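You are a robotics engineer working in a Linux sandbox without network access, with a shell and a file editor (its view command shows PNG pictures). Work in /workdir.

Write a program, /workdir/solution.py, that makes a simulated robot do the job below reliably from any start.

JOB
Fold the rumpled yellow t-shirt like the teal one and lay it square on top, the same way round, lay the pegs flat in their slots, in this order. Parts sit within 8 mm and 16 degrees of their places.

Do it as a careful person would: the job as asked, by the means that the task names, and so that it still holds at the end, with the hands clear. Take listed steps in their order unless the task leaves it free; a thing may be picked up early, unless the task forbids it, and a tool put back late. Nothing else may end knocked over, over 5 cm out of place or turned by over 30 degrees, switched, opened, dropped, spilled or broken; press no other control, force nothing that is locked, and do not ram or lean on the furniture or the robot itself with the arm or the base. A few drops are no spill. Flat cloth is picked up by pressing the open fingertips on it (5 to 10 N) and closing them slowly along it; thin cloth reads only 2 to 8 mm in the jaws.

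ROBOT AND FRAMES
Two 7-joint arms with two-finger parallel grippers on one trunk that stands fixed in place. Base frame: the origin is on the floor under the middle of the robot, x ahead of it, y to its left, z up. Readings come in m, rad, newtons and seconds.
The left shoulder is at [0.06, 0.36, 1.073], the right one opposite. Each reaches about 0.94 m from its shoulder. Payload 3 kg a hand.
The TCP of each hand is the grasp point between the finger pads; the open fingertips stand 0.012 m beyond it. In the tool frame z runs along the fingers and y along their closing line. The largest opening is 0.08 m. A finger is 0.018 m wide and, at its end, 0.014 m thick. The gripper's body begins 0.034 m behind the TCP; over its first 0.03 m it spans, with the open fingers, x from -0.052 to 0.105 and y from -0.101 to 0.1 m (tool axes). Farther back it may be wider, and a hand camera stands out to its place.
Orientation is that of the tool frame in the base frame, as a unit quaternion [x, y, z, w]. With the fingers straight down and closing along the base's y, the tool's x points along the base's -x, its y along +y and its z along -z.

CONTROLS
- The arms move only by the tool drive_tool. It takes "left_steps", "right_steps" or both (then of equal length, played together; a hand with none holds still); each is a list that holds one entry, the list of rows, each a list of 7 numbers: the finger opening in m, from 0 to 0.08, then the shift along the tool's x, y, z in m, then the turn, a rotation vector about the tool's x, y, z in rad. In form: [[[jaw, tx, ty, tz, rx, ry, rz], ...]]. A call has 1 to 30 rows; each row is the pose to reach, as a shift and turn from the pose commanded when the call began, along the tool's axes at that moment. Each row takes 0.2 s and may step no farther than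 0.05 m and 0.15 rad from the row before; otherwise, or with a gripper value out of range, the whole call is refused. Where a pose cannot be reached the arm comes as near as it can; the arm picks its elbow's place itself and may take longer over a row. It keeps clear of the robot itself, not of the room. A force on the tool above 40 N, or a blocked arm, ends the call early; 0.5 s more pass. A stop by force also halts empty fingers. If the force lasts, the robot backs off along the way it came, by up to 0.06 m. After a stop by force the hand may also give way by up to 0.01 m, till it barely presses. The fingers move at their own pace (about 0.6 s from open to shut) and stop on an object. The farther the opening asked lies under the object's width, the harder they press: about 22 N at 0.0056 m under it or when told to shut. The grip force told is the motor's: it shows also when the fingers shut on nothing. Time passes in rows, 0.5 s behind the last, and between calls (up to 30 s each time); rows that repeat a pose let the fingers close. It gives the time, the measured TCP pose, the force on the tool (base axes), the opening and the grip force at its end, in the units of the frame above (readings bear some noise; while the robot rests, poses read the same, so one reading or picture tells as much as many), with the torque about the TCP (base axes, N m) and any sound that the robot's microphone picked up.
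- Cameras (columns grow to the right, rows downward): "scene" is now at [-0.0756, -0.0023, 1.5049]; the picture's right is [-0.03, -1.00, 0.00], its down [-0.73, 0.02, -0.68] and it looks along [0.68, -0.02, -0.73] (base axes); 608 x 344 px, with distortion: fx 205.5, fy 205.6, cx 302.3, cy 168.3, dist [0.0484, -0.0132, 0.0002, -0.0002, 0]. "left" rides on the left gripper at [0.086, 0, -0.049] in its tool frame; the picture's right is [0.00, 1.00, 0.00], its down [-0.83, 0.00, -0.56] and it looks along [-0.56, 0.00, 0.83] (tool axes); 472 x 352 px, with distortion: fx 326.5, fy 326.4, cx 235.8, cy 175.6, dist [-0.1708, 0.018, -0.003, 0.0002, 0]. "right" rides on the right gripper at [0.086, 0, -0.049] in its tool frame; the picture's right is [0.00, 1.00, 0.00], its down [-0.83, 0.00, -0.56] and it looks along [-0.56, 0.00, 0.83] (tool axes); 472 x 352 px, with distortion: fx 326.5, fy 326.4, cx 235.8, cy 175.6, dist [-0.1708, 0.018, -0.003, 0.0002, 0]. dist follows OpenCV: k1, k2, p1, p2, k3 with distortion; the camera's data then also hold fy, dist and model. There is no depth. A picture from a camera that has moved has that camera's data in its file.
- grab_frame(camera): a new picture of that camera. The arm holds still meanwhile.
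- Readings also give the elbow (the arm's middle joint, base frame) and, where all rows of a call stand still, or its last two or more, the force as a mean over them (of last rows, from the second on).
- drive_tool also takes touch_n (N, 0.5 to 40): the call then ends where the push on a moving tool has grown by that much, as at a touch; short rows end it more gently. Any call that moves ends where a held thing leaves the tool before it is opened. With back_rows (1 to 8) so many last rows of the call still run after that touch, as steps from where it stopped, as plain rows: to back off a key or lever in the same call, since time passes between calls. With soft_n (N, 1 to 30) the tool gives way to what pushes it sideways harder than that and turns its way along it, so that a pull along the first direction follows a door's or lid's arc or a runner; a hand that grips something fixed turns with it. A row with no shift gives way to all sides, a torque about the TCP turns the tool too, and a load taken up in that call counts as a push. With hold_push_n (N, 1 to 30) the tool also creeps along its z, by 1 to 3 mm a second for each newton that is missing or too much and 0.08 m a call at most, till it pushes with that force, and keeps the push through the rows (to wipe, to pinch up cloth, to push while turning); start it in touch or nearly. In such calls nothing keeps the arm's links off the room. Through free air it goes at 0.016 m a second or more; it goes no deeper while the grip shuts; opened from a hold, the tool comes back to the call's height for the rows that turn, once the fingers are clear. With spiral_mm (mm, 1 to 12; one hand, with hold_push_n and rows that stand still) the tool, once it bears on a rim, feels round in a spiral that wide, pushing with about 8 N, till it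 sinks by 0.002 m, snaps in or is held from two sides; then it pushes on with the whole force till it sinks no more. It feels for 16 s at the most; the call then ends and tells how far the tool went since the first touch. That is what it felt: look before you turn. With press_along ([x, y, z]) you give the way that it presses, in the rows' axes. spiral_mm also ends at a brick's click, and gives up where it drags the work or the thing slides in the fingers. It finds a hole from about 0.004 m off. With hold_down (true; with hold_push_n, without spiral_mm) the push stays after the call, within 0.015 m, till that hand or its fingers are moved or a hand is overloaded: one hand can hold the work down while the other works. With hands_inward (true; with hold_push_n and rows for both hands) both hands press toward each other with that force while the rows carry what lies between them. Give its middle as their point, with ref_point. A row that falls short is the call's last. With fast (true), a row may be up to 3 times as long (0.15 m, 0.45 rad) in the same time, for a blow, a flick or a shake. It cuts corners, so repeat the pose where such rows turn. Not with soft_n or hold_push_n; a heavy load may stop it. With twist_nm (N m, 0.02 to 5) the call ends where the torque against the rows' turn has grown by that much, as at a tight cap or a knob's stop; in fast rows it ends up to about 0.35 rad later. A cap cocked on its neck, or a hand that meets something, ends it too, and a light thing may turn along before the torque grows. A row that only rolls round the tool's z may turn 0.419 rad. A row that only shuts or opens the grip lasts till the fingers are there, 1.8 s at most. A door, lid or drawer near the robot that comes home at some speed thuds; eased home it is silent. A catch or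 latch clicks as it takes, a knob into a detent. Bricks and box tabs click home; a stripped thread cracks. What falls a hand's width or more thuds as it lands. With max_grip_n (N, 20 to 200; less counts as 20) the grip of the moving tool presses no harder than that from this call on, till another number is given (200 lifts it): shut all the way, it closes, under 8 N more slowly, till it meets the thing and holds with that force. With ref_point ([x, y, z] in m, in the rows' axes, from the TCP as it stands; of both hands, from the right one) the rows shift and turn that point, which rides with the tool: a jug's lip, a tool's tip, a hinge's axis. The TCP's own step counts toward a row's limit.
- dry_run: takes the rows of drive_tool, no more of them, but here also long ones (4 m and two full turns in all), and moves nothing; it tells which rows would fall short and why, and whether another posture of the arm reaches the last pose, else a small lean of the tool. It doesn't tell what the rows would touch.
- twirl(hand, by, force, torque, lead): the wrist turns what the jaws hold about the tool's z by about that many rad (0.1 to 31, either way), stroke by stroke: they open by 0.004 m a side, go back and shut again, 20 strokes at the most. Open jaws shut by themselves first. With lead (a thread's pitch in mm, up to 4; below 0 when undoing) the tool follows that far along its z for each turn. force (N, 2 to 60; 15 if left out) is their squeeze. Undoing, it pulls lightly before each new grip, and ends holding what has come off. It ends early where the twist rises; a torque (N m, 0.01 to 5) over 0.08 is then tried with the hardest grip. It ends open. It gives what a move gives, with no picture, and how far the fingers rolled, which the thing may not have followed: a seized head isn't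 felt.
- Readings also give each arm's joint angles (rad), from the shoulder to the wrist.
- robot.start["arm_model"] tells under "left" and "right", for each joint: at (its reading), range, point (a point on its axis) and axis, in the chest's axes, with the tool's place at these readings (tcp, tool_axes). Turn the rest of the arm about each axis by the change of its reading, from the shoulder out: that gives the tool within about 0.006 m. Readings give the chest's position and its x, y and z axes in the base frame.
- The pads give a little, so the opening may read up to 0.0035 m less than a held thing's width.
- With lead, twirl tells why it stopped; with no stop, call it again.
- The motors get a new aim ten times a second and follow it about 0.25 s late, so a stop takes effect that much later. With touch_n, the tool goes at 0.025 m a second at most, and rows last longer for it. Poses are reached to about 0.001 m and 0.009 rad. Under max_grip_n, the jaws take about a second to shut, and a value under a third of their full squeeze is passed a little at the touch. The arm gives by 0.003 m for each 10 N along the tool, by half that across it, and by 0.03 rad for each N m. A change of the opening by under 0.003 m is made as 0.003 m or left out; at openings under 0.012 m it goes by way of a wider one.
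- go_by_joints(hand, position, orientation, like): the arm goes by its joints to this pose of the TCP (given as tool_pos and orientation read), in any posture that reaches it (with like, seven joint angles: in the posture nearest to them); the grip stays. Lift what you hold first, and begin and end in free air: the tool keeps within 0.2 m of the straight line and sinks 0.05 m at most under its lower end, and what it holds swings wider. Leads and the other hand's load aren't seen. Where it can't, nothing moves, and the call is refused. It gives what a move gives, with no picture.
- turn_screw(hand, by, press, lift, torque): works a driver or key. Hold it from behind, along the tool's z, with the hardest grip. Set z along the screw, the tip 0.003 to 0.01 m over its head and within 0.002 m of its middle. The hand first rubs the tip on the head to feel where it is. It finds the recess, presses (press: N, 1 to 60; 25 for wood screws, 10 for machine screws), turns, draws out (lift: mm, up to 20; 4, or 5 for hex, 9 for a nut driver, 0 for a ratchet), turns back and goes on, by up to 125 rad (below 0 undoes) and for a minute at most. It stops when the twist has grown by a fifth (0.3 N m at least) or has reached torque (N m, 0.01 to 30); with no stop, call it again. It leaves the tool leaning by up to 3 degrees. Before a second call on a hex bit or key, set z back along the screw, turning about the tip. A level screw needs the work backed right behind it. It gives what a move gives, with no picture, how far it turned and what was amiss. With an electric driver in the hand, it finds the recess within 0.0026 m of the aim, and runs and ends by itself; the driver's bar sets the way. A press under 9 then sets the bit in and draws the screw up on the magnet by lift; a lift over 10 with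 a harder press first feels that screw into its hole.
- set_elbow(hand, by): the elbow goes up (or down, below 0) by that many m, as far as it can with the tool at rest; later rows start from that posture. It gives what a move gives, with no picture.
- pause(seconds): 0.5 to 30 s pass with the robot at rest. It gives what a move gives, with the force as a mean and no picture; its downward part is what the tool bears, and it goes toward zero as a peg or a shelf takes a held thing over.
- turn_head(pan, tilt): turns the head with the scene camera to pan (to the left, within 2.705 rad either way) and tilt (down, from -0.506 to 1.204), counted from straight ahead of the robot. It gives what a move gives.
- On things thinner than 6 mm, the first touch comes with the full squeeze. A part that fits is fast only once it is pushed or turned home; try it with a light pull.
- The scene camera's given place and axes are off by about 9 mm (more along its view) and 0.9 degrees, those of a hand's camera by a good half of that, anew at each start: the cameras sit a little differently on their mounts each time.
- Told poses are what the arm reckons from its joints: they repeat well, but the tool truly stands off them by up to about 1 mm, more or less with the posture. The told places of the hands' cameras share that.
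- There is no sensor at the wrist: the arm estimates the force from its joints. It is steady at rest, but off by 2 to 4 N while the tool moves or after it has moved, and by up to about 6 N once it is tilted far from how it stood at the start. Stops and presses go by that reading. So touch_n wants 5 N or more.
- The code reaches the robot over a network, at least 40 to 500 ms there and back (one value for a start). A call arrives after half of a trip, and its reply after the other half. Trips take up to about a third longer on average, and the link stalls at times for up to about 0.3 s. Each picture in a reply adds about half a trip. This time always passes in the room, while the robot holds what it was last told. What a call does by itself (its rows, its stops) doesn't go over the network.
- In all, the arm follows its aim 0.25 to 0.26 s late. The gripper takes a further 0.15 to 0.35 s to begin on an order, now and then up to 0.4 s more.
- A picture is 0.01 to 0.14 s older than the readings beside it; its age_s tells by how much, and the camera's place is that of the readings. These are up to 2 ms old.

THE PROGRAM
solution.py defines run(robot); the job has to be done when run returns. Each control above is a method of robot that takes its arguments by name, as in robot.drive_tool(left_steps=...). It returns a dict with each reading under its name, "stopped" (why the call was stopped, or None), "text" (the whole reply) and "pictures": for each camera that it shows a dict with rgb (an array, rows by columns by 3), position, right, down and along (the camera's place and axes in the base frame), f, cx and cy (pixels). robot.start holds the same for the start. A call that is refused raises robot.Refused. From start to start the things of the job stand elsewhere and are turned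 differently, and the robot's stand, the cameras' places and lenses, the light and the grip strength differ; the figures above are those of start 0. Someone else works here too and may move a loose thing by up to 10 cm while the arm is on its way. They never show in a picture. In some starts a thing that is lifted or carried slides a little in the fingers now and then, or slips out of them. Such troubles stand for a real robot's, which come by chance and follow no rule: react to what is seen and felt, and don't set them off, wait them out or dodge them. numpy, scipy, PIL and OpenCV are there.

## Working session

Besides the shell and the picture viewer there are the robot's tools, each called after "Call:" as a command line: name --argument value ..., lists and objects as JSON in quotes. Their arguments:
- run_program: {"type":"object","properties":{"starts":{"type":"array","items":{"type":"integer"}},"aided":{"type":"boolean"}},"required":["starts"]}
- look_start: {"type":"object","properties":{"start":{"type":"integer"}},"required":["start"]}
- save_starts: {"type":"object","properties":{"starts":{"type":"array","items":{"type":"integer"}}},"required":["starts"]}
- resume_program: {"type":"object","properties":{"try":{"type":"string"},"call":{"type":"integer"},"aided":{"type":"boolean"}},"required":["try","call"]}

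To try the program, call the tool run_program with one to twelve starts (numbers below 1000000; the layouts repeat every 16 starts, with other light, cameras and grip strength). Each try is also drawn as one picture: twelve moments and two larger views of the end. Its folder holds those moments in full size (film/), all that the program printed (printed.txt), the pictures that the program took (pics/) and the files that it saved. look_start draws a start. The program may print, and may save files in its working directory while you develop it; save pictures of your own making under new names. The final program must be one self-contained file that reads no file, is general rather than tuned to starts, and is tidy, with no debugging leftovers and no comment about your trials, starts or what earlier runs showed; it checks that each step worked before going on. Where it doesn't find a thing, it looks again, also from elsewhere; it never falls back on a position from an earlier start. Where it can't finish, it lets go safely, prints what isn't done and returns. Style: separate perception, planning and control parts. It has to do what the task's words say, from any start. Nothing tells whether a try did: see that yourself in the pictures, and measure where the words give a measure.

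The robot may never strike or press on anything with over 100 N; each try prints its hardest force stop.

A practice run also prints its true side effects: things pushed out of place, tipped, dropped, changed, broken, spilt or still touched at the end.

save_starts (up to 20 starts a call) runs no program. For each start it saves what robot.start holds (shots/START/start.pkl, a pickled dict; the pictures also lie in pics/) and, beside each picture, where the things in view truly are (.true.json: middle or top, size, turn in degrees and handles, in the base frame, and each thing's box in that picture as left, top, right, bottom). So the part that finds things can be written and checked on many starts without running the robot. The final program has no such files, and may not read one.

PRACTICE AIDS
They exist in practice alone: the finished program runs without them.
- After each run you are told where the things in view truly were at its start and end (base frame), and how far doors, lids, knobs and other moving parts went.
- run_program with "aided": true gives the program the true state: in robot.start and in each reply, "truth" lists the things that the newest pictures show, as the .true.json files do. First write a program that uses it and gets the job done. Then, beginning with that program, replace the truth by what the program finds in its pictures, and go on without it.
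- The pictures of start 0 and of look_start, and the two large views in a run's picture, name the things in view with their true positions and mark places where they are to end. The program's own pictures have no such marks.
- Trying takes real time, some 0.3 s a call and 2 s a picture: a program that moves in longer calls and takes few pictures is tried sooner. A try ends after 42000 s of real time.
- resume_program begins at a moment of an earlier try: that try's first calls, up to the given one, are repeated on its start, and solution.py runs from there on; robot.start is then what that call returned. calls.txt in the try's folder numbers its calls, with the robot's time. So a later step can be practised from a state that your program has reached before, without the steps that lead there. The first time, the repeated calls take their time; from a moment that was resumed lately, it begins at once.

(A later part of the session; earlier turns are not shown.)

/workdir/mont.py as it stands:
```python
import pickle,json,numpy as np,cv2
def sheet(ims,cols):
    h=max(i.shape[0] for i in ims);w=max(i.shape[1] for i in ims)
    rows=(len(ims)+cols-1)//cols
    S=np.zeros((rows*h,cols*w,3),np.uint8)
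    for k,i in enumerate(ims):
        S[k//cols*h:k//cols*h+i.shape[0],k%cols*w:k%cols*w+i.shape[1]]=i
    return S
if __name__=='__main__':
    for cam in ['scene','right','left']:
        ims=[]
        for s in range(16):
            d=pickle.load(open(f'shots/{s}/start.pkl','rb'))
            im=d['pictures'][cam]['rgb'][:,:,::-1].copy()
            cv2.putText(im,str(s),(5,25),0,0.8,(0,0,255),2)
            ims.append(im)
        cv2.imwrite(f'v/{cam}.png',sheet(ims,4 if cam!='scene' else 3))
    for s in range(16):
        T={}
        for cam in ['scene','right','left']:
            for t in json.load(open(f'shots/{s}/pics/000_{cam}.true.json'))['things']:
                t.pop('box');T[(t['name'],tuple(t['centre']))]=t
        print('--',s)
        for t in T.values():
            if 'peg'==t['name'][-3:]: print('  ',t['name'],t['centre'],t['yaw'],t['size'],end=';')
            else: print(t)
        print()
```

View /workdir/v/a.png

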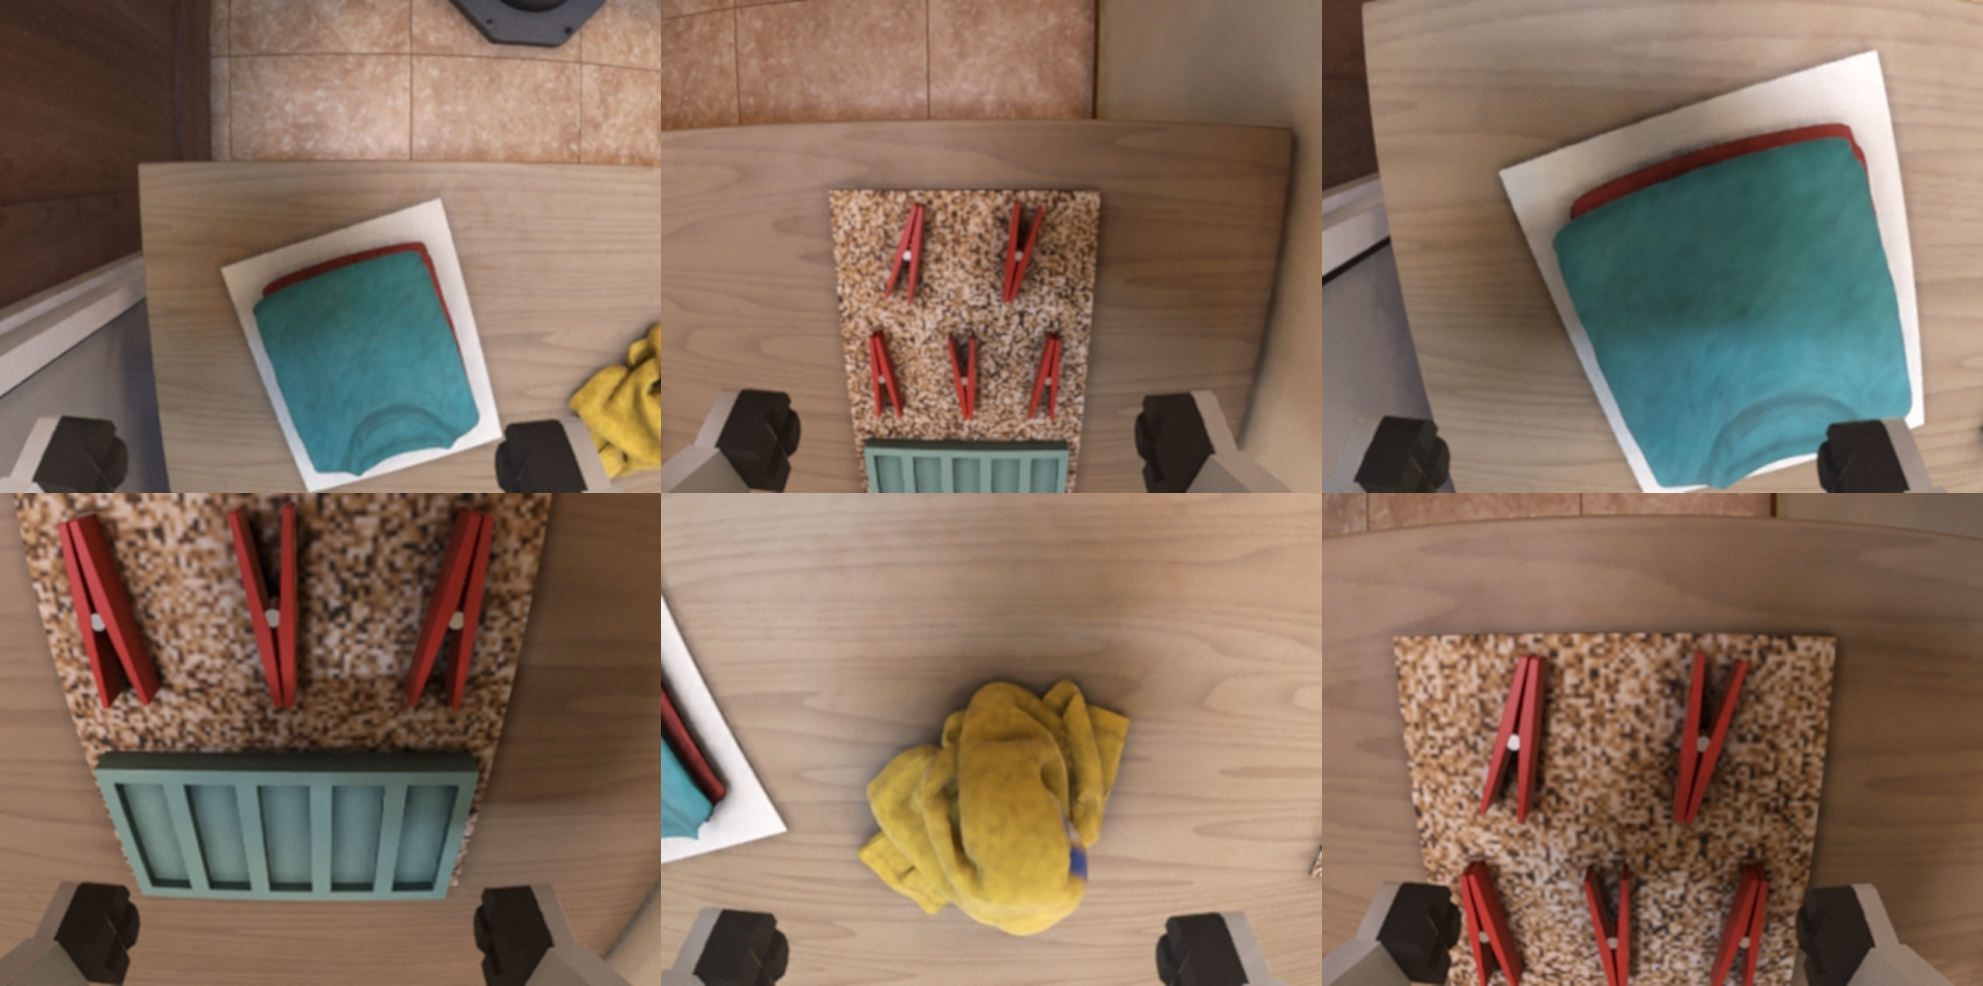

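View /workdir/runs/003_start1/film.png

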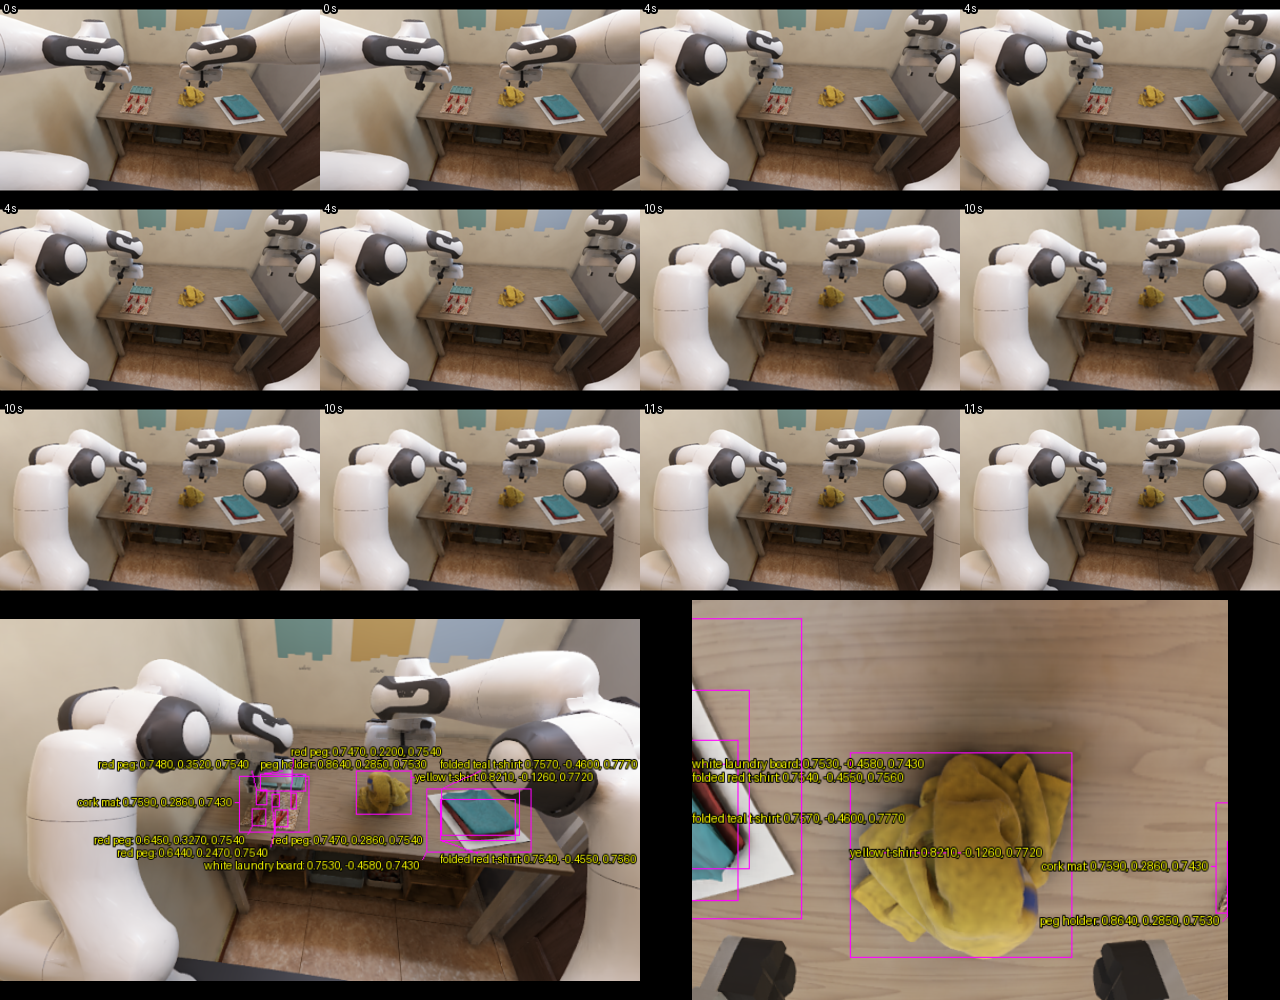

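```bash
cd /workdir; cat > kin.py <<'E'
import numpy as np, pickle
from scipy.spatial.transform import Rotation as Rot
DOWN = np.diag([-1.0, 1.0, -1.0])
def tool_rot(yaw=0.0, lean=0.0, lean_dir=0.0):
    a = np.radians(lean_dir)
    axis = np.array([np.sin(a), -np.cos(a), 0.0])
    return Rot.from_rotvec(axis*np.radians(lean)).as_matrix() @ Rot.from_euler('z', yaw, degrees=True).as_matrix() @ DOWN
def rod(a,t):
    K=np.array([[0,-a[2],a[1]],[a[2],0,-a[0]],[-a[1],a[0],0]])
    return np.eye(3)+np.sin(t)*K+(1-np.cos(t))*K@K
class Kin:
    def __init__(s,m,chest):
        s.at=np.array(m['at']);s.rng=np.array(m['range']);s.pt=np.array(m['point'])+chest
        s.ax=np.array(m['axis']);s.ax/=np.linalg.norm(s.ax,axis=1)[:,None]
        s.tcp=np.array(m['tcp'])+chest;s.R=Rot.from_matrix(np.array(m['tool_axes']).T).as_matrix()
    def fk(s,q):
        R=np.eye(3);t=np.zeros(3);P=[];A=[]
        for i in range(7):
            P.append(R@s.pt[i]+t);A.append(R@s.ax[i])
            r=rod(s.ax[i],q[i]-s.at[i])
            t=t+R@(s.pt[i]-r@s.pt[i]);R=R@r
        return R@s.tcp+t,R@s.R,np.array(P),np.array(A)
    def ik(s,p,R,q0=None,it=80):
        q=np.array(s.at if q0 is None else q0,float)
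        for _ in range(it):
            x,Rx,P,A=s.fk(q)
            e=np.r_[p-x,0.3*Rot.from_matrix(R@Rx.T).as_rotvec()]
            if np.linalg.norm(e)<2e-4:break
            J=np.r_[np.cross(A,x-P).T,0.3*A.T]
            free=np.ones(7)
            for _ in range(2):
                Jf=J*free
                dq=Jf.T@np.linalg.solve(Jf@Jf.T+1e-4*np.eye(6),e)
                free[((q<=s.rng[:,0]+.051)&(dq<0))|((q>=s.rng[:,1]-.051)&(dq>0))]=0
            dq*=min(1,0.3/np.abs(dq).max())
            q=np.clip(q+dq,s.rng[:,0]+.05,s.rng[:,1]-.05)
        return q,np.linalg.norm(e)
def load():
    d=pickle.load(open('/workdir/shots/0/start.pkl','rb'))
    return {h:Kin(d['arm_model'][h],np.array(d['chest position'])) for h in('left','right')}
if __name__=='__main__':
    K=load()
    for lean in [0,15,30,45]:
        print('lean',lean)
        for y in [0.36,0.2,0.1,0,-0.1,-0.2,-0.36,-0.5]:
            k=K['right'];q=k.ik(np.array([.55,y,.9]),tool_rot())[0];best=0
            for x in np.arange(.4,1.0,.01):
                ld=np.degrees(np.arctan2(y+.36,x-.06))
                q,e=k.ik(np.array([x,y,.752]),tool_rot(0,lean,ld),q)
                if e<1e-3:best=x
            print(y,round(best,2),end=' | ')
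        print()
E
python3 kin.py
cat > cam.py <<'E'
import numpy as np, cv2, json
class Cam:
    def __init__(s,p):
        s.rgb=p['rgb'];s.pos=np.array(p['position'],float)
        R=np.array([p['right'],p['down'],p['along']],float);u,_,v=np.linalg.svd(R);s.R=u@v
        s.K=np.array([[p['f'],0,p['cx']],[0,p.get('fy',p['f']),p['cy']],[0,0,1.]]);s.d=np.array(p.get('dist',[0]*5),float)
    def project(s,P):
        Q=(np.asarray(P,float)-s.pos)@s.R.T
        z=np.maximum(Q[...,2],1e-6);x=Q[...,0]/z;y=Q[...,1]/z;r2=x*x+y*y
        k1,k2,p1,p2,k3=s.d;g=1+k1*r2+k2*r2**2+k3*r2**3
        u=s.K[0,0]*(x*g+2*p1*x*y+p2*(r2+2*x*x))+s.K[0,2];v=s.K[1,1]*(y*g+p1*(r2+2*y*y)+2*p2*x*y)+s.K[1,2]
        bad=(r2>(1.6 if s.K[0,0]>320 else 3.5))|(Q[...,2]<=0)
        return np.stack([np.where(bad,-1e4,u),np.where(bad,-1e4,v)],-1)
    def rays(s,uv):
        n=cv2.undistortPoints(np.asarray(uv,float).reshape(-1,1,2),s.K,s.d).reshape(-1,2)
        return np.c_[n,np.ones(len(n))]@s.R
    def at_z(s,uv,z):
        r=s.rays(uv);return s.pos+r*((z-s.pos[2])/r[:,2])[:,None]
    def top(s,z=0.742,x=(0.45,1.15),y=(-0.7,0.5),res=0.0015,grid=True):
        X,Y=np.meshgrid(np.arange(x[1],x[0],-res),np.arange(y[1],y[0],-res),indexing='ij')
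        uv=s.project(np.stack([X,Y,np.full_like(X,z)],-1)).astype(np.float32)
        im=cv2.remap(s.rgb,uv[...,0],uv[...,1],cv2.INTER_CUBIC)[:,:,::-1].copy()
        if grid:
            for gx in np.arange(np.ceil(x[0]*10)/10,x[1],.1):
                cv2.putText(im,f'{gx:.1f}',(0,int((x[1]-gx)/res)+4),0,.4,(255,255,255))
                for gy in np.arange(np.ceil(y[0]*10)/10,y[1],.1):
                    cv2.drawMarker(im,(int((y[1]-gy)/res),int((x[1]-gx)/res)),(255,0,0),0,7)
            for gy in np.arange(np.ceil(y[0]*10)/10,y[1],.1):
                cv2.putText(im,f'{gy:.1f}',(int((y[1]-gy)/res)-12,12),0,.4,(255,255,255))
        return im
def loadcam(f):
    f=f.replace('.png','');p=json.load(open(f+'.json'));p['rgb']=cv2.imread(f+'.png')[:,:,::-1].copy();return Cam(p)
E
python3 - <<'E'
from cam import *
from mont import sheet
d='/workdir/runs/003_start1/pics/'
cv2.imwrite('v/a.png',sheet([loadcam(d+f).top(x=(.45,1.4),y=(-.85,.6),res=.002) for f in ['004_scene','002_right','003_left','010_right']],2))
E
```

```text
lean 0
0.36 0.4 | 0.2 0.63 | 0.1 0.71 | 0 0.77 | -0.1 0.81 | -0.2 0.84 | -0.36 0.85 | -0.5 0.84 | 
lean 15
0.36 0.5 | 0.2 0.69 | 0.1 0.76 | 0 0.82 | -0.1 0.86 | -0.2 0.88 | -0.36 0.9 | -0.5 0.89 | 
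lean 30
0.36 0.55 | 0.2 0.73 | 0.1 0.8 | 0 0.85 | -0.1 0.89 | -0.2 0.92 | -0.36 0.93 | -0.5 0.92 | 
lean 45
0.36 0.58 | 0.2 0.75 | 0.1 0.82 | 0 0.87 | -0.1 0.9 | -0.2 0.93 | -0.36 0.94 | -0.5 0.93 | 
```

View /workdir/v/a.png

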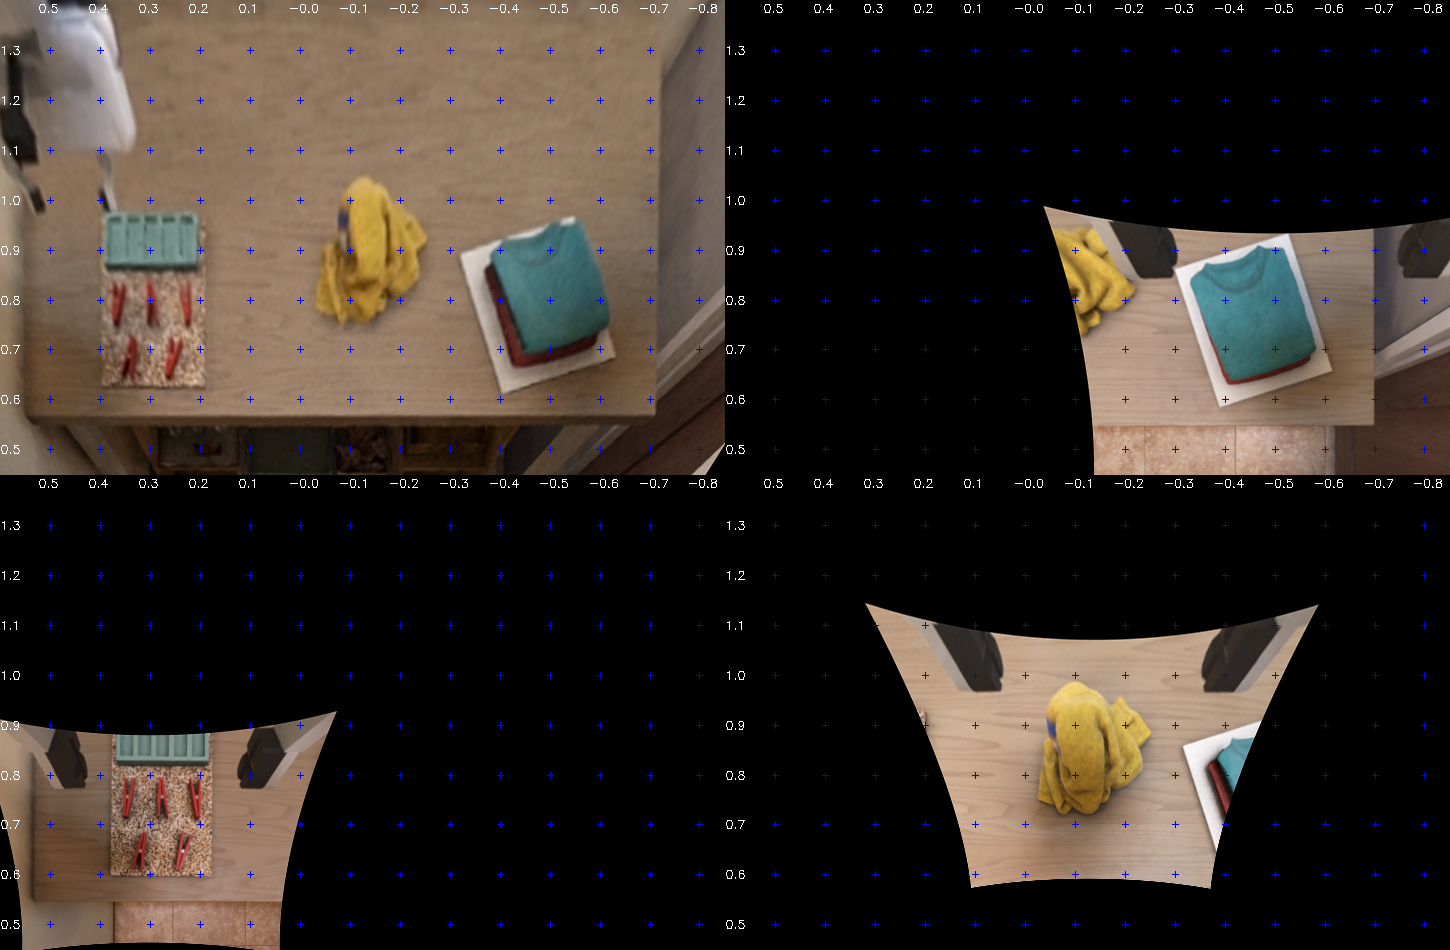

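```bash
cd /workdir; cat > dev.py <<'E'
import os, sys, time, pickle
import numpy as np, cv2
from scipy.spatial.transform import Rotation as Rot
from kin import *
from cam import *
H=('left','right')
CAM_DIR=np.array([-0.56,0,0.83]);CAM_POS=np.array([0.086,0,-0.049])
def look_pose(eye,target,down=(0,0,-1)):
    """tool pose whose camera is at eye, looks at target, picture's down towards `down`"""
    eye=np.array(eye,float);a=np.array(target,float)-eye;a/=np.linalg.norm(a)
    d=np.array(down,float);d-=a*(a@d);d/=np.linalg.norm(d);r=np.cross(d,a)
    C=np.array([[0,1,0],[-.829,0,-.559],[-.559,0,.829]]).T
    R=Rot.from_matrix(np.array([r,d,a]).T@C.T).as_matrix()
    return eye-R@CAM_POS,R
class Bot:
    def __init__(s, robot):
        s.r = robot; s.last = dict(robot.start); s.t0=time.time()
        if 'left_opening' not in s.last: s.upd(robot.pause(seconds=0.5))
        s.jaw = {h: (0.0 if s.last[h+'_grip_force']>5 else min(0.08,s.last[h+'_opening'])) for h in H}; s.n=0
    def upd(s, rep):
        s.last.update(rep); return rep
    def pose(s, h):
        return np.array(s.last[h+'_tool_pos']), Rot.from_quat(s.last[h+'_orientation']).as_matrix()
    def rows(s,seqs,**kw):
        """seqs: hand -> list of (p,R,jaw) absolute"""
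        args={}
        for h,seq in seqs.items():
            p0,R0=s.pose(h)
            args[h+'_steps']=[[[float(j),*(R0.T@(np.array(p)-p0)),*Rot.from_matrix(R0.T@R).as_rotvec()] for p,R,j in seq]]
            s.jaw[h]=seq[-1][2]
        t=time.time();t0=s.last.get('time_s',0)
        rep=s.upd(s.r.drive_tool(**args,**kw))
        print(f"[{rep['time_s']:.1f}] {len(seq)} rows {time.time()-t:.0f}s",rep['stopped'] or '',kw or '',*[f"| {h[0]} {np.round(s.pose(h)[0],3)} err {np.linalg.norm(s.pose(h)[0]-seqs[h][-1][0])*1000:.0f}mm {np.degrees(Rot.from_matrix(s.pose(h)[1].T@seqs[h][-1][1]).magnitude()):.0f}deg F{rep[h+'_wrist_force']} o{rep[h+'_opening']}" for h in seqs],flush=True)
        return rep
    def move(s, step=0.045, turn=0.13, hold=0, **goals):
        """goals: hand -> (p,R) or list of such"""
        kw = {k: goals.pop(k) for k in list(goals) if k not in H}
        goals={h:(g if isinstance(g,list) else [g]) for h,g in goals.items()}
        m=max(len(g) for g in goals.values())
        cur={h:s.pose(h) for h in goals};seqs={h:[] for h in goals}
        for i in range(m):
            nxt={h:g[min(i,len(g)-1)] for h,g in goals.items()}
            nxt={h:(np.array(g[0],float),cur[h][1] if g[1] is None else g[1]) for h,g in nxt.items()}
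            n=1
            for h in goals:
                n=max(n,int(np.ceil(np.linalg.norm(nxt[h][0]-cur[h][0])/step)),int(np.ceil(Rot.from_matrix(cur[h][1].T@nxt[h][1]).magnitude()/turn)))
            for h in goals:
                (p0,R0),(p,R)=cur[h],nxt[h];w=Rot.from_matrix(R0.T@R).as_rotvec()
                seqs[h]+=[(p0+(p-p0)*k/n,R0@Rot.from_rotvec(w*k/n).as_matrix(),s.jaw[h]) for k in range(1,n+1)]
            cur=nxt
        for h in goals: seqs[h]+=[seqs[h][-1]]*hold
        N=len(seqs[h]);per=int(np.ceil(N/np.ceil(N/22)))if N>30 or kw.get('split') else 30
        for i in range(0,N,per):
            rep=s.rows({h:q[i:i+per] for h,q in seqs.items()},**kw)
            if rep['stopped']:break
        return rep
    def grip(s,n=1,**jaws):
        kw = {k: jaws.pop(k) for k in list(jaws) if k not in H}
        seqs={h:[(*s.pose(h),s.jaw[h]+(j-s.jaw[h])*k/n) for k in range(1,n+1)] for h,j in jaws.items()}
        return s.rows(seqs,**kw)
    def grab(s, cam):
        rep = s.r.grab_frame(camera=cam)
        for t in rep.get('truth') or []:
            if t['name'].startswith('yellow'): s.truth=t;print('   truth',{k:v for k,v in t.items() if k not in('name','box')})
        return Cam(rep['pictures'][cam])
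    def joints(s,h,p,R,like=None):
        kw={} if like is None else {'like':[float(x) for x in like]}
        rep=s.upd(s.r.go_by_joints(hand=h,position=[float(x) for x in p],orientation=[float(x) for x in Rot.from_matrix(R).as_quat()],**kw))
        print(f"[{rep['time_s']:.1f}] joints",h,rep['stopped'],np.round(s.pose(h)[0],3),rep[h+'_joint angles'])
        return rep
E
cat > show.py <<'E'
import sys,glob,cv2,os
from cam import *
from mont import sheet
def last():
    return sorted(glob.glob('/workdir/runs/*'))[-1]
if __name__=='__main__':
    d=glob.glob(f'/workdir/runs/{int(sys.argv[1]):03d}_*')[0] if len(sys.argv)>1 and sys.argv[1]!='-' else last()
    mode=sys.argv[2] if len(sys.argv)>2 else 'raw'
    fs=[f for f in sorted(glob.glob(d+'/pics/*.png')) if '/000_' not in f]
    if len(sys.argv)>3: fs=eval('fs['+sys.argv[3]+']')
    ims=[]
    for f in fs:
        if mode=='top': im=loadcam(f).top(x=(.45,1.15),y=(-.45,.35),res=.0015)
        else:
            im=cv2.imread(f)
            if 'scene' in f: im=im[:,68:540]
        im=im.copy();cv2.putText(im,os.path.basename(f)[:-4],(30,30),0,.5,(0,0,255),1);ims.append(im)
    cv2.imwrite('/workdir/v/a.png',sheet(ims,min(len(ims),4 if len(ims)>6 or len(ims)==4 else 3)))
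    print(d,len(fs))
E
cat > solution.py <<'E'
import sys; sys.path.insert(0,'/workdir')
from dev import *
def run(robot):
    b = Bot(robot)
    R=tool_rot(0,15,15)
    b.move(right=([0.79,-0.115,0.90],R), left=([0.55,0.36,1.05],tool_rot()))
    b.move(right=([0.81,-0.11,0.775],R),step=0.03)
    b.grip(6,right=0)
    b.move(right=[([0.76,-0.11,1.05],R),([0.62,-0.08,1.35],tool_rot(0,40,20))])
    b.grab('scene')
    b.move(left=look_pose([0.50,0.45,1.15],[0.62,-0.08,1.03],down=(0,0,1)))
    b.grab('left'); b.grab('scene'); b.grab('right')
    print(b.last['text'])
E
```

```text
(no output)
```

Call:
run_program --starts '[1]' --aided true

```text
start 1: the program ran to its end; ended at 17 s after 9 calls; force stops 0; side effects: line tee is still touched; picture: runs/004_start1/film.png
truly, at the start (base frame, m): yellow t-shirt middle [0.821, -0.126, 0.772], its own corners (two of the hem, then the upper outer ends) [[0.742, -0.13, 0.741], [0.814, -0.122, 0.741], [0.87, -0.225, 0.741], [0.766, -0.049, 0.741]], the middle of its top edge [0.905, -0.149, 0.745], 21% lying open; peg holder middle [0.864, 0.285, 0.753], turned -90.0 degrees; red peg middle [0.748, 0.352, 0.754], turned -6.0 degrees; red peg middle [0.747, 0.286, 0.754], turned -176.0 degrees; red peg middle [0.747, 0.22, 0.754], turned 5.0 degrees; red peg middle [0.645, 0.327, 0.754], turned 169.0 degrees; red peg middle [0.644, 0.247, 0.754], turned -14.0 degrees
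truly, at the end (base frame, m): yellow t-shirt middle [0.644, -0.082, 1.321], its own corners (two of the hem, then the upper outer ends) [[0.604, -0.073, 1.239], [0.636, -0.067, 1.304], [0.719, -0.12, 1.241], [0.623, -0.033, 1.214]], the middle of its top edge [0.729, -0.068, 1.302], 13% lying open; peg holder middle [0.864, 0.285, 0.753], turned -90.0 degrees; red peg middle [0.748, 0.352, 0.754], turned -6.0 degrees; red peg middle [0.747, 0.286, 0.754], turned -176.0 degrees; red peg middle [0.747, 0.22, 0.754], turned 5.0 degrees; red peg middle [0.645, 0.327, 0.754], turned 169.0 degrees; red peg middle [0.644, 0.247, 0.754], turned -14.0 degrees
.0119
   truth {'centre': [0.643, -0.082, 1.321], 'corners': [[0.715, -0.141, 1.324], [0.751, -0.074, 1.301], [0.573, -0.04, 1.244], [0.558, -0.104, 1.278]], 'top_z': 1.418, 'own_corners': [[0.604, -0.073, 1.24], [0.635, -0.066, 1.305], [0.72, -0.119, 1.241], [0.618, -0.03, 1.216]], 'lies_open': 0.13, 'neck': [0.728, -0.068, 1.302]}
[15.2] 12 rows 87s stopped in row 12 (left hand): the arm was blocked; the commanded pose is now the measured one  | l [0.524 0.356 1.162] err 13mm 10deg F[-1.2, 2.1, -2.9] o0.0801
   truth {'centre': [0.644, -0.082, 1.321], 'corners': [[0.716, -0.142, 1.324], [0.752, -0.074, 1.301], [0.574, -0.043, 1.243], [0.558, -0.104, 1.278]], 'top_z': 1.418, 'own_corners': [[0.604, -0.073, 1.239], [0.636, -0.067, 1.304], [0.72, -0.12, 1.241], [0.623, -0.032, 1.214]], 'lies_open': 0.13, 'neck': [0.729, -0.068, 1.302]}
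   truth {'centre': [0.644, -0.082, 1.321], 'corners': [[0.731, -0.131, 1.287], [0.752, -0.074, 1.301], [0.574, -0.043, 1.243], [0.558, -0.104, 1.278]], 'top_z': 1.418, 'own_corners': [[0.604, -0.073, 1.239], [0.636, -0.067, 1.304], [0.72, -0.12, 1.241], [0.623, -0.033, 1.214]], 'lies_open': 0.13, 'neck': [0.729, -0.068, 1.302]}
   truth {'centre': [0.643, -0.082, 1.321], 'corners': [[0.731, -0.131, 1.287], [0.752, -0.074, 1.301], [0.574, -0.043, 1.243], [0.558, -0.104, 1.278]], 'top_z': 1.418, 'own_corners': [[0.603, -0.073, 1.239], [0.636, -0.067, 1.304], [0.719, -0.12, 1.241], [0.623, -0.033, 1.214]], 'lies_open': 0.13, 'neck': [0.729, -0.068, 1.302]}
time_s: 15.2
left_tool_pos: [0.5241, 0.3561, 1.1615]
left_orientation: [0.528, 0.78, -0.208, 0.263]
left_wrist_force: [-1.2, 2.1, -2.9]
left_torque: [-0.37, -0.37, 0.14]
left_opening: 0.0801
left_grip_force: 0.0
left_joint angles: [0.265, -0.396, -0.433, 2.321, 0.571, 1.133, -1.571]
left_elbow: [0.018, 0.407, 1.3931]
right_tool_pos: [0.622, -0.0815, 1.3503]
right_orientation: [0.003, 0.941, 0.116, 0.318]
right_wrist_force: [2.8, 0.1, 1.2]
right_torque: [-0.29, 0.26, 0.06]
right_opening: 0.0119
right_grip_force: 39.8
right_joint angles: [0.375, -0.134, 0.094, 1.77, -0.093, 0.822, 0.518]
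right_elbow: [0.093, -0.339, 1.397]
left joints allow a turn about the tool's z of: [3.142, -3.665]
the left wrist leant on something, up to 35 N
chest position: [0.0001, 0.0, 1.0729]
chest axes: [[1.0, 0.0, -0.0001], [0.0, 1.0, 0.0], [0.0001, 0.0, 1.0]]
head pan, tilt: [0.126, 0.707]
stops so far: 1
stopped in row 12 (left hand): the arm was blocked; the commanded pose is now the measured one
```

```bash
cd /workdir; python3 show.py; cat $(ls -d runs/* | tail -1)/printed.txt | head -20
```

```text
/workdir/runs/004_start1 4
[2.1] 7 rows 4s   | r [ 0.789 -0.114  0.901] err 1mm 0deg F[-0.2, -1.1, 0.6] o0.0801 | l [0.55 0.36 1.05] err 1mm 0deg F[0.4, 0.7, -0.5] o0.0801
[4.0] 5 rows 18s   | r [ 0.811 -0.11   0.775] err 1mm 0deg F[0.0, 0.2, 2.0] o0.0801
[7.7] 6 rows 84s   | r [ 0.811 -0.111  0.775] err 0mm 0deg F[2.0, 0.3, 0.9] o0.0119
[11.5] 15 rows 94s   | r [ 0.622 -0.082  1.35 ] err 3mm 1deg F[1.8, -0.6, 0.6] o0.0119
   truth {'centre': [0.643, -0.082, 1.321], 'corners': [[0.715, -0.141, 1.324], [0.751, -0.074, 1.301], [0.573, -0.04, 1.244], [0.558, -0.104, 1.278]], 'top_z': 1.418, 'own_corners': [[0.604, -0.073, 1.24], [0.635, -0.066, 1.305], [0.72, -0.119, 1.241], [0.618, -0.03, 1.216]], 'lies_open': 0.13, 'neck': [0.728, -0.068, 1.302]}
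[15.2] 12 rows 87s stopped in row 12 (left hand): the arm was blocked; the commanded pose is now the measured one  | l [0.524 0.356 1.162] err 13mm 10deg F[-1.2, 2.1, -2.9] o0.0801
   truth {'centre': [0.644, -0.082, 1.321], 'corners': [[0.716, -0.142, 1.324], [0.752, -0.074, 1.301], [0.574, -0.043, 1.243], [0.558, -0.104, 1.278]], 'top_z': 1.418, 'own_corners': [[0.604, -0.073, 1.239], [0.636, -0.067, 1.304], [0.72, -0.12, 1.241], [0.623, -0.032, 1.214]], 'lies_open': 0.13, 'neck': [0.729, -0.068, 1.302]}
   truth {'centre': [0.644, -0.082, 1.321], 'corners': [[0.731, -0.131, 1.287], [0.752, -0.074, 1.301], [0.574, -0.043, 1.243], [0.558, -0.104, 1.278]], 'top_z': 1.418, 'own_corners': [[0.604, -0.073, 1.239], [0.636, -0.067, 1.304], [0.72, -0.12, 1.241], [0.623, -0.033, 1.214]], 'lies_open': 0.13, 'neck': [0.729, -0.068, 1.302]}
   truth {'centre': [0.643, -0.082, 1.321], 'corners': [[0.731, -0.131, 1.287], [0.752, -0.074, 1.301], [0.574, -0.043, 1.243], [0.558, -0.104, 1.278]], 'top_z': 1.418, 'own_corners': [[0.603, -0.073, 1.239], [0.636, -0.067, 1.304], [0.719, -0.12, 1.241], [0.623, -0.033, 1.214]], 'lies_open': 0.13, 'neck': [0.729, -0.068, 1.302]}
time_s: 15.2
left_tool_pos: [0.5241, 0.3561, 1.1615]
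left_orientation: [0.528, 0.78, -0.208, 0.263]
left_wrist_force: [-1.2, 2.1, -2.9]
left_torque: [-0.37, -0.37, 0.14]
left_opening: 0.0801
left_grip_force: 0.0
left_joint angles: [0.265, -0.396, -0.433, 2.321, 0.571, 1.133, -1.571]
left_elbow: [0.018, 0.407, 1.3931]
right_tool_pos: [0.622, -0.0815, 1.3503]
right_orientation: [0.003, 0.941, 0.116, 0.318]
```

View /workdir/v/a.png

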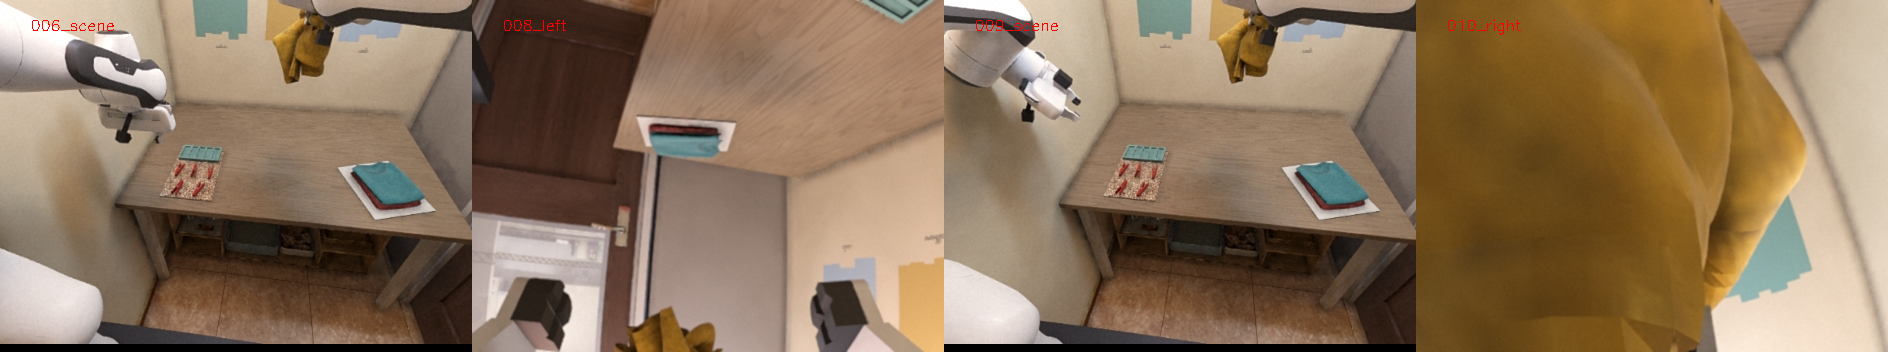

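```bash
cd /workdir; which gcc g++ cc clang tcc rustc go as ld; python3 -c "import numba" ; python3 -c "help('modules')" 2>/dev/null | tr -s ' \n' ' ' | tail -c 2600; lscpu | grep -E 'Model name|Flags' | cut -c1-300; cat > solution.py <<'E'
import sys; sys.path.insert(0,'/workdir')
from dev import *
def run(robot):
    b = Bot(robot)
    b.move(right=look_pose([0.74,-0.2,0.99],[0.85,-0.2,0.74],(1,0,0)), left=([0.55,0.33,1.05],tool_rot()))
    b.grab('right')
    b.move(right=look_pose([0.68,-0.07,0.98],[0.77,-0.06,0.74],(1,0,0)))
    b.grab('right')
    b.move(right=look_pose([0.58,-0.12,0.90],[0.77,-0.12,0.74],(1,0,0)))
    b.grab('right')
    b.move(right=look_pose([0.74,-0.33,0.92],[0.86,-0.2,0.74],(1,0,0)))
    b.grab('right')
    b.move(right=look_pose([0.66,-0.13,1.2],[0.78,-0.13,0.74],(1,0,0)))
    b.grab('right')
    b.move(right=look_pose([0.55,-0.4,1.2],[0.78,-0.4,0.74],(1,0,0)),left=look_pose([0.66,0.08,0.92],[0.78,-0.07,0.74],(1,0,0)))
    b.grab('left')
E
```

```text
rt _testcapi getopt selectors _ast _testclinic getpass shelve _asyncio _testclinic_limited gettext shlex _bisect _testexternalinspection glfw show _blake2 _testimportmultiple glob shutil _bz2 _testinternalcapi graphlib signal _codecs _testlimitedcapi grp site _codecs_cn _testmultiphase gzip smtplib _codecs_hk _testsinglephase hashlib socket _codecs_iso2022 _thread heapq socketserver _codecs_jp _threading_local hmac solution _codecs_kr _tokenize html sqlite3 _codecs_tw _tracemalloc http sre_compile _collections _typing idlelib sre_constants _collections_abc _uuid imaplib sre_parse _colorize _warnings importlib ssl _compat_pickle _weakref importlib_resources stat _compression _weakrefset inspect statistics _contextvars _xxtestfuzz io string _csv _zoneinfo ipaddress stringprep _ctypes abc itertools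 struct _ctypes_test absl json subprocess _curses antigravity keyword symtable _curses_panel argparse kin sys _datetime array linecache sysconfig _dbm ast locale syslog _decimal asyncio logging tabnanny _elementtree atexit lzma tarfile _functools base64 mailbox tempfile _gdbm bdb marshal termios _hashlib binascii math test _heapq bisect mimetypes textwrap _imp builtins mmap this _interpchannels bz2 modulefinder threading _interpqueues cProfile mont time _interpreters calendar mujoco timeit _io cam multiprocessing tkinter _ios_support cmath netrc token _json cmd ntpath tokenize _locale code nturl2path tomllib _lsprof codecs numbers tr _lzma codeop numpy trace _markupbase collections opcode traceback _md5 colorsys operator tracemalloc _multibytecodec compileall optparse tty _multiprocessing concurrent os turtle _opcode configparser pathlib turtledemo _opcode_metadata contextlib pdb types _operator contextvars pickle typing _osx_support copy pickletools typing_extensions _pickle copyreg pkgutil unicodedata _posixshmem csv platform unittest _posixsubprocess ctypes plistlib urllib _py_abc curses poplib uuid _pydatetime cv2 posix venv _pydecimal dataclasses posixpath warnings _pyio datetime pprint wave _pylong dbm profile weakref _pyrepl decimal pstats webbrowser _queue dev pty wsgiref _random difflib pwd xml _sha1 dis py_compile xmlrpc _sha2 doctest pyclbr xxlimited _sha3 email pydoc xxlimited_35 _signal encodings pydoc_data xxsubtype _sitebuiltins ensurepip pyexpat zipapp _socket enum queue zipfile _sqlite3 errno quopri zipimport _sre etils random zipp _ssl faulthandler re zlib _stat fcntl readline zoneinfo _statistics filecmp reprlib Enter any module name to get more help. Or, type "modules spam" to search for modules whose name or summary contain the string "spam". which: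 no gcc in (/usr/local/sbin:/usr/local/bin:/usr/sbin:/usr/bin:/sbin:/bin)
which: no g++ in (/usr/local/sbin:/usr/local/bin:/usr/sbin:/usr/bin:/sbin:/bin)
which: no cc in (/usr/local/sbin:/usr/local/bin:/usr/sbin:/usr/bin:/sbin:/bin)
which: no clang in (/usr/local/sbin:/usr/local/bin:/usr/sbin:/usr/bin:/sbin:/bin)
which: no tcc in (/usr/local/sbin:/usr/local/bin:/usr/sbin:/usr/bin:/sbin:/bin)
which: no rustc in (/usr/local/sbin:/usr/local/bin:/usr/sbin:/usr/bin:/sbin:/bin)
which: no go in (/usr/local/sbin:/usr/local/bin:/usr/sbin:/usr/bin:/sbin:/bin)
which: no as in (/usr/local/sbin:/usr/local/bin:/usr/sbin:/usr/bin:/sbin:/bin)
which: no ld in (/usr/local/sbin:/usr/local/bin:/usr/sbin:/usr/bin:/sbin:/bin)
Traceback (most recent call last):
  File "<string>", line 1, in <module>
    import numba
ModuleNotFoundError: No module named 'numba'
bash: lscpu: command not found
```

Call:
run_program --starts '[3]'

```text
start 3: the program ran to its end; ended at 21 s after 12 calls; force stops 0; side effects: none; picture: runs/005_start3/film.png
truly, at the start (base frame, m): yellow t-shirt middle [0.821, -0.126, 0.772], its own corners (two of the hem, then the upper outer ends) [[0.742, -0.13, 0.741], [0.814, -0.122, 0.741], [0.87, -0.225, 0.741], [0.766, -0.049, 0.741]], the middle of its top edge [0.905, -0.149, 0.745], 21% lying open; peg holder middle [0.863, 0.295, 0.753], turned -90.0 degrees; red peg middle [0.746, 0.361, 0.754], turned -6.0 degrees; red peg middle [0.746, 0.295, 0.754], turned -176.0 degrees; red peg middle [0.746, 0.229, 0.754], turned 5.0 degrees; red peg middle [0.643, 0.335, 0.754], turned 169.0 degrees; red peg middle [0.643, 0.255, 0.754], turned -14.0 degrees; cork mat middle [0.758, 0.295, 0.743], turned -90.0 degrees
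truly, at the end (base frame, m): yellow t-shirt middle [0.821, -0.126, 0.772], its own corners (two of the hem, then the upper outer ends) [[0.742, -0.13, 0.741], [0.814, -0.122, 0.741], [0.87, -0.225, 0.741], [0.766, -0.049, 0.741]], the middle of its top edge [0.905, -0.149, 0.745], 21% lying open; peg holder middle [0.863, 0.295, 0.753], turned -90.0 degrees; red peg middle [0.746, 0.361, 0.754], turned -6.0 degrees; red peg middle [0.746, 0.295, 0.754], turned -176.0 degrees; red peg middle [0.746, 0.229, 0.754], turned 5.0 degrees; red peg middle [0.643, 0.335, 0.754], turned 169.0 degrees; red peg middle [0.643, 0.255, 0.754], turned -14.0 degrees; cork mat middle [0.758, 0.295, 0.743], turned -90.0 degrees; folded teal t-shirt middle [0.729, -0.426, 0.777], turned -88.0 degrees; folded red t-shirt middle [0.728, -0.422, 0.756], turned -90.0 degrees; white laundry board middle [0.726, -0.423, 0.743], turned -89.0 degrees
[3.0] 9 rows 9s   | r [ 0.81  -0.198  0.928] err 7mm 0deg F[-0.8, 2.2, 0.6] o0.08 | l [0.55 0.33 1.05] err 1mm 0deg F[0.6, 0.6, -0.9] o0.08
[6.2] 4 rows 7s   | r [ 0.753 -0.068  0.913] err 1mm 0deg F[-0.9, 2.9, 1.8] o0.08
[9.5] 4 rows 7s   | r [ 0.675 -0.119  0.876] err 1mm 0deg F[0.1, 0.3, 0.5] o0.08
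[12.3] 6 rows 6s   | r [ 0.821 -0.296  0.877] err 3mm 0deg F[-2.2, 1.6, 3.1] o0.08
[16.2] 7 rows 9s   | r [ 0.739 -0.154  1.088] err 46mm 5deg F[0.1, 1.4, 1.0] o0.08
[20.6] 9 rows 10s   | r [ 0.63 -0.4   1.14] err 1mm 0deg F[0.0, 1.4, 0.5] o0.08 | l [0.739 0.043 0.875] err 1mm 0deg F[-1.6, 0.2, 1.1] o0.08
```

```bash
cd /workdir; python3 - <<'E'
from cam import *
from mont import sheet
import glob
d=sorted(glob.glob('runs/*'))[-1]
ims=[]
P=np.array([[0.742, -0.13, 0.741], [0.814, -0.122, 0.741], [0.87, -0.225, 0.741], [0.766, -0.049, 0.741],[0.905, -0.149, 0.745]])
for f in sorted(glob.glob(d+'/pics/*.png'))[3:]:
    c=loadcam(f);im=cv2.resize(c.rgb[:,:,::-1],None,fx=1.4,fy=1.4,interpolation=cv2.INTER_CUBIC)
    for n,uv in zip(['h0','h1','s0','s1','n'],c.project(P)*1.4):
        cv2.circle(im,tuple(uv.astype(int)),3,(0,0,255),-1);cv2.putText(im,n,tuple(uv.astype(int)+5),0,.5,(0,0,255))
    ims.append(im)
cv2.imwrite('v/a.png',sheet(ims,3))
E
```

```text
(no output)
```

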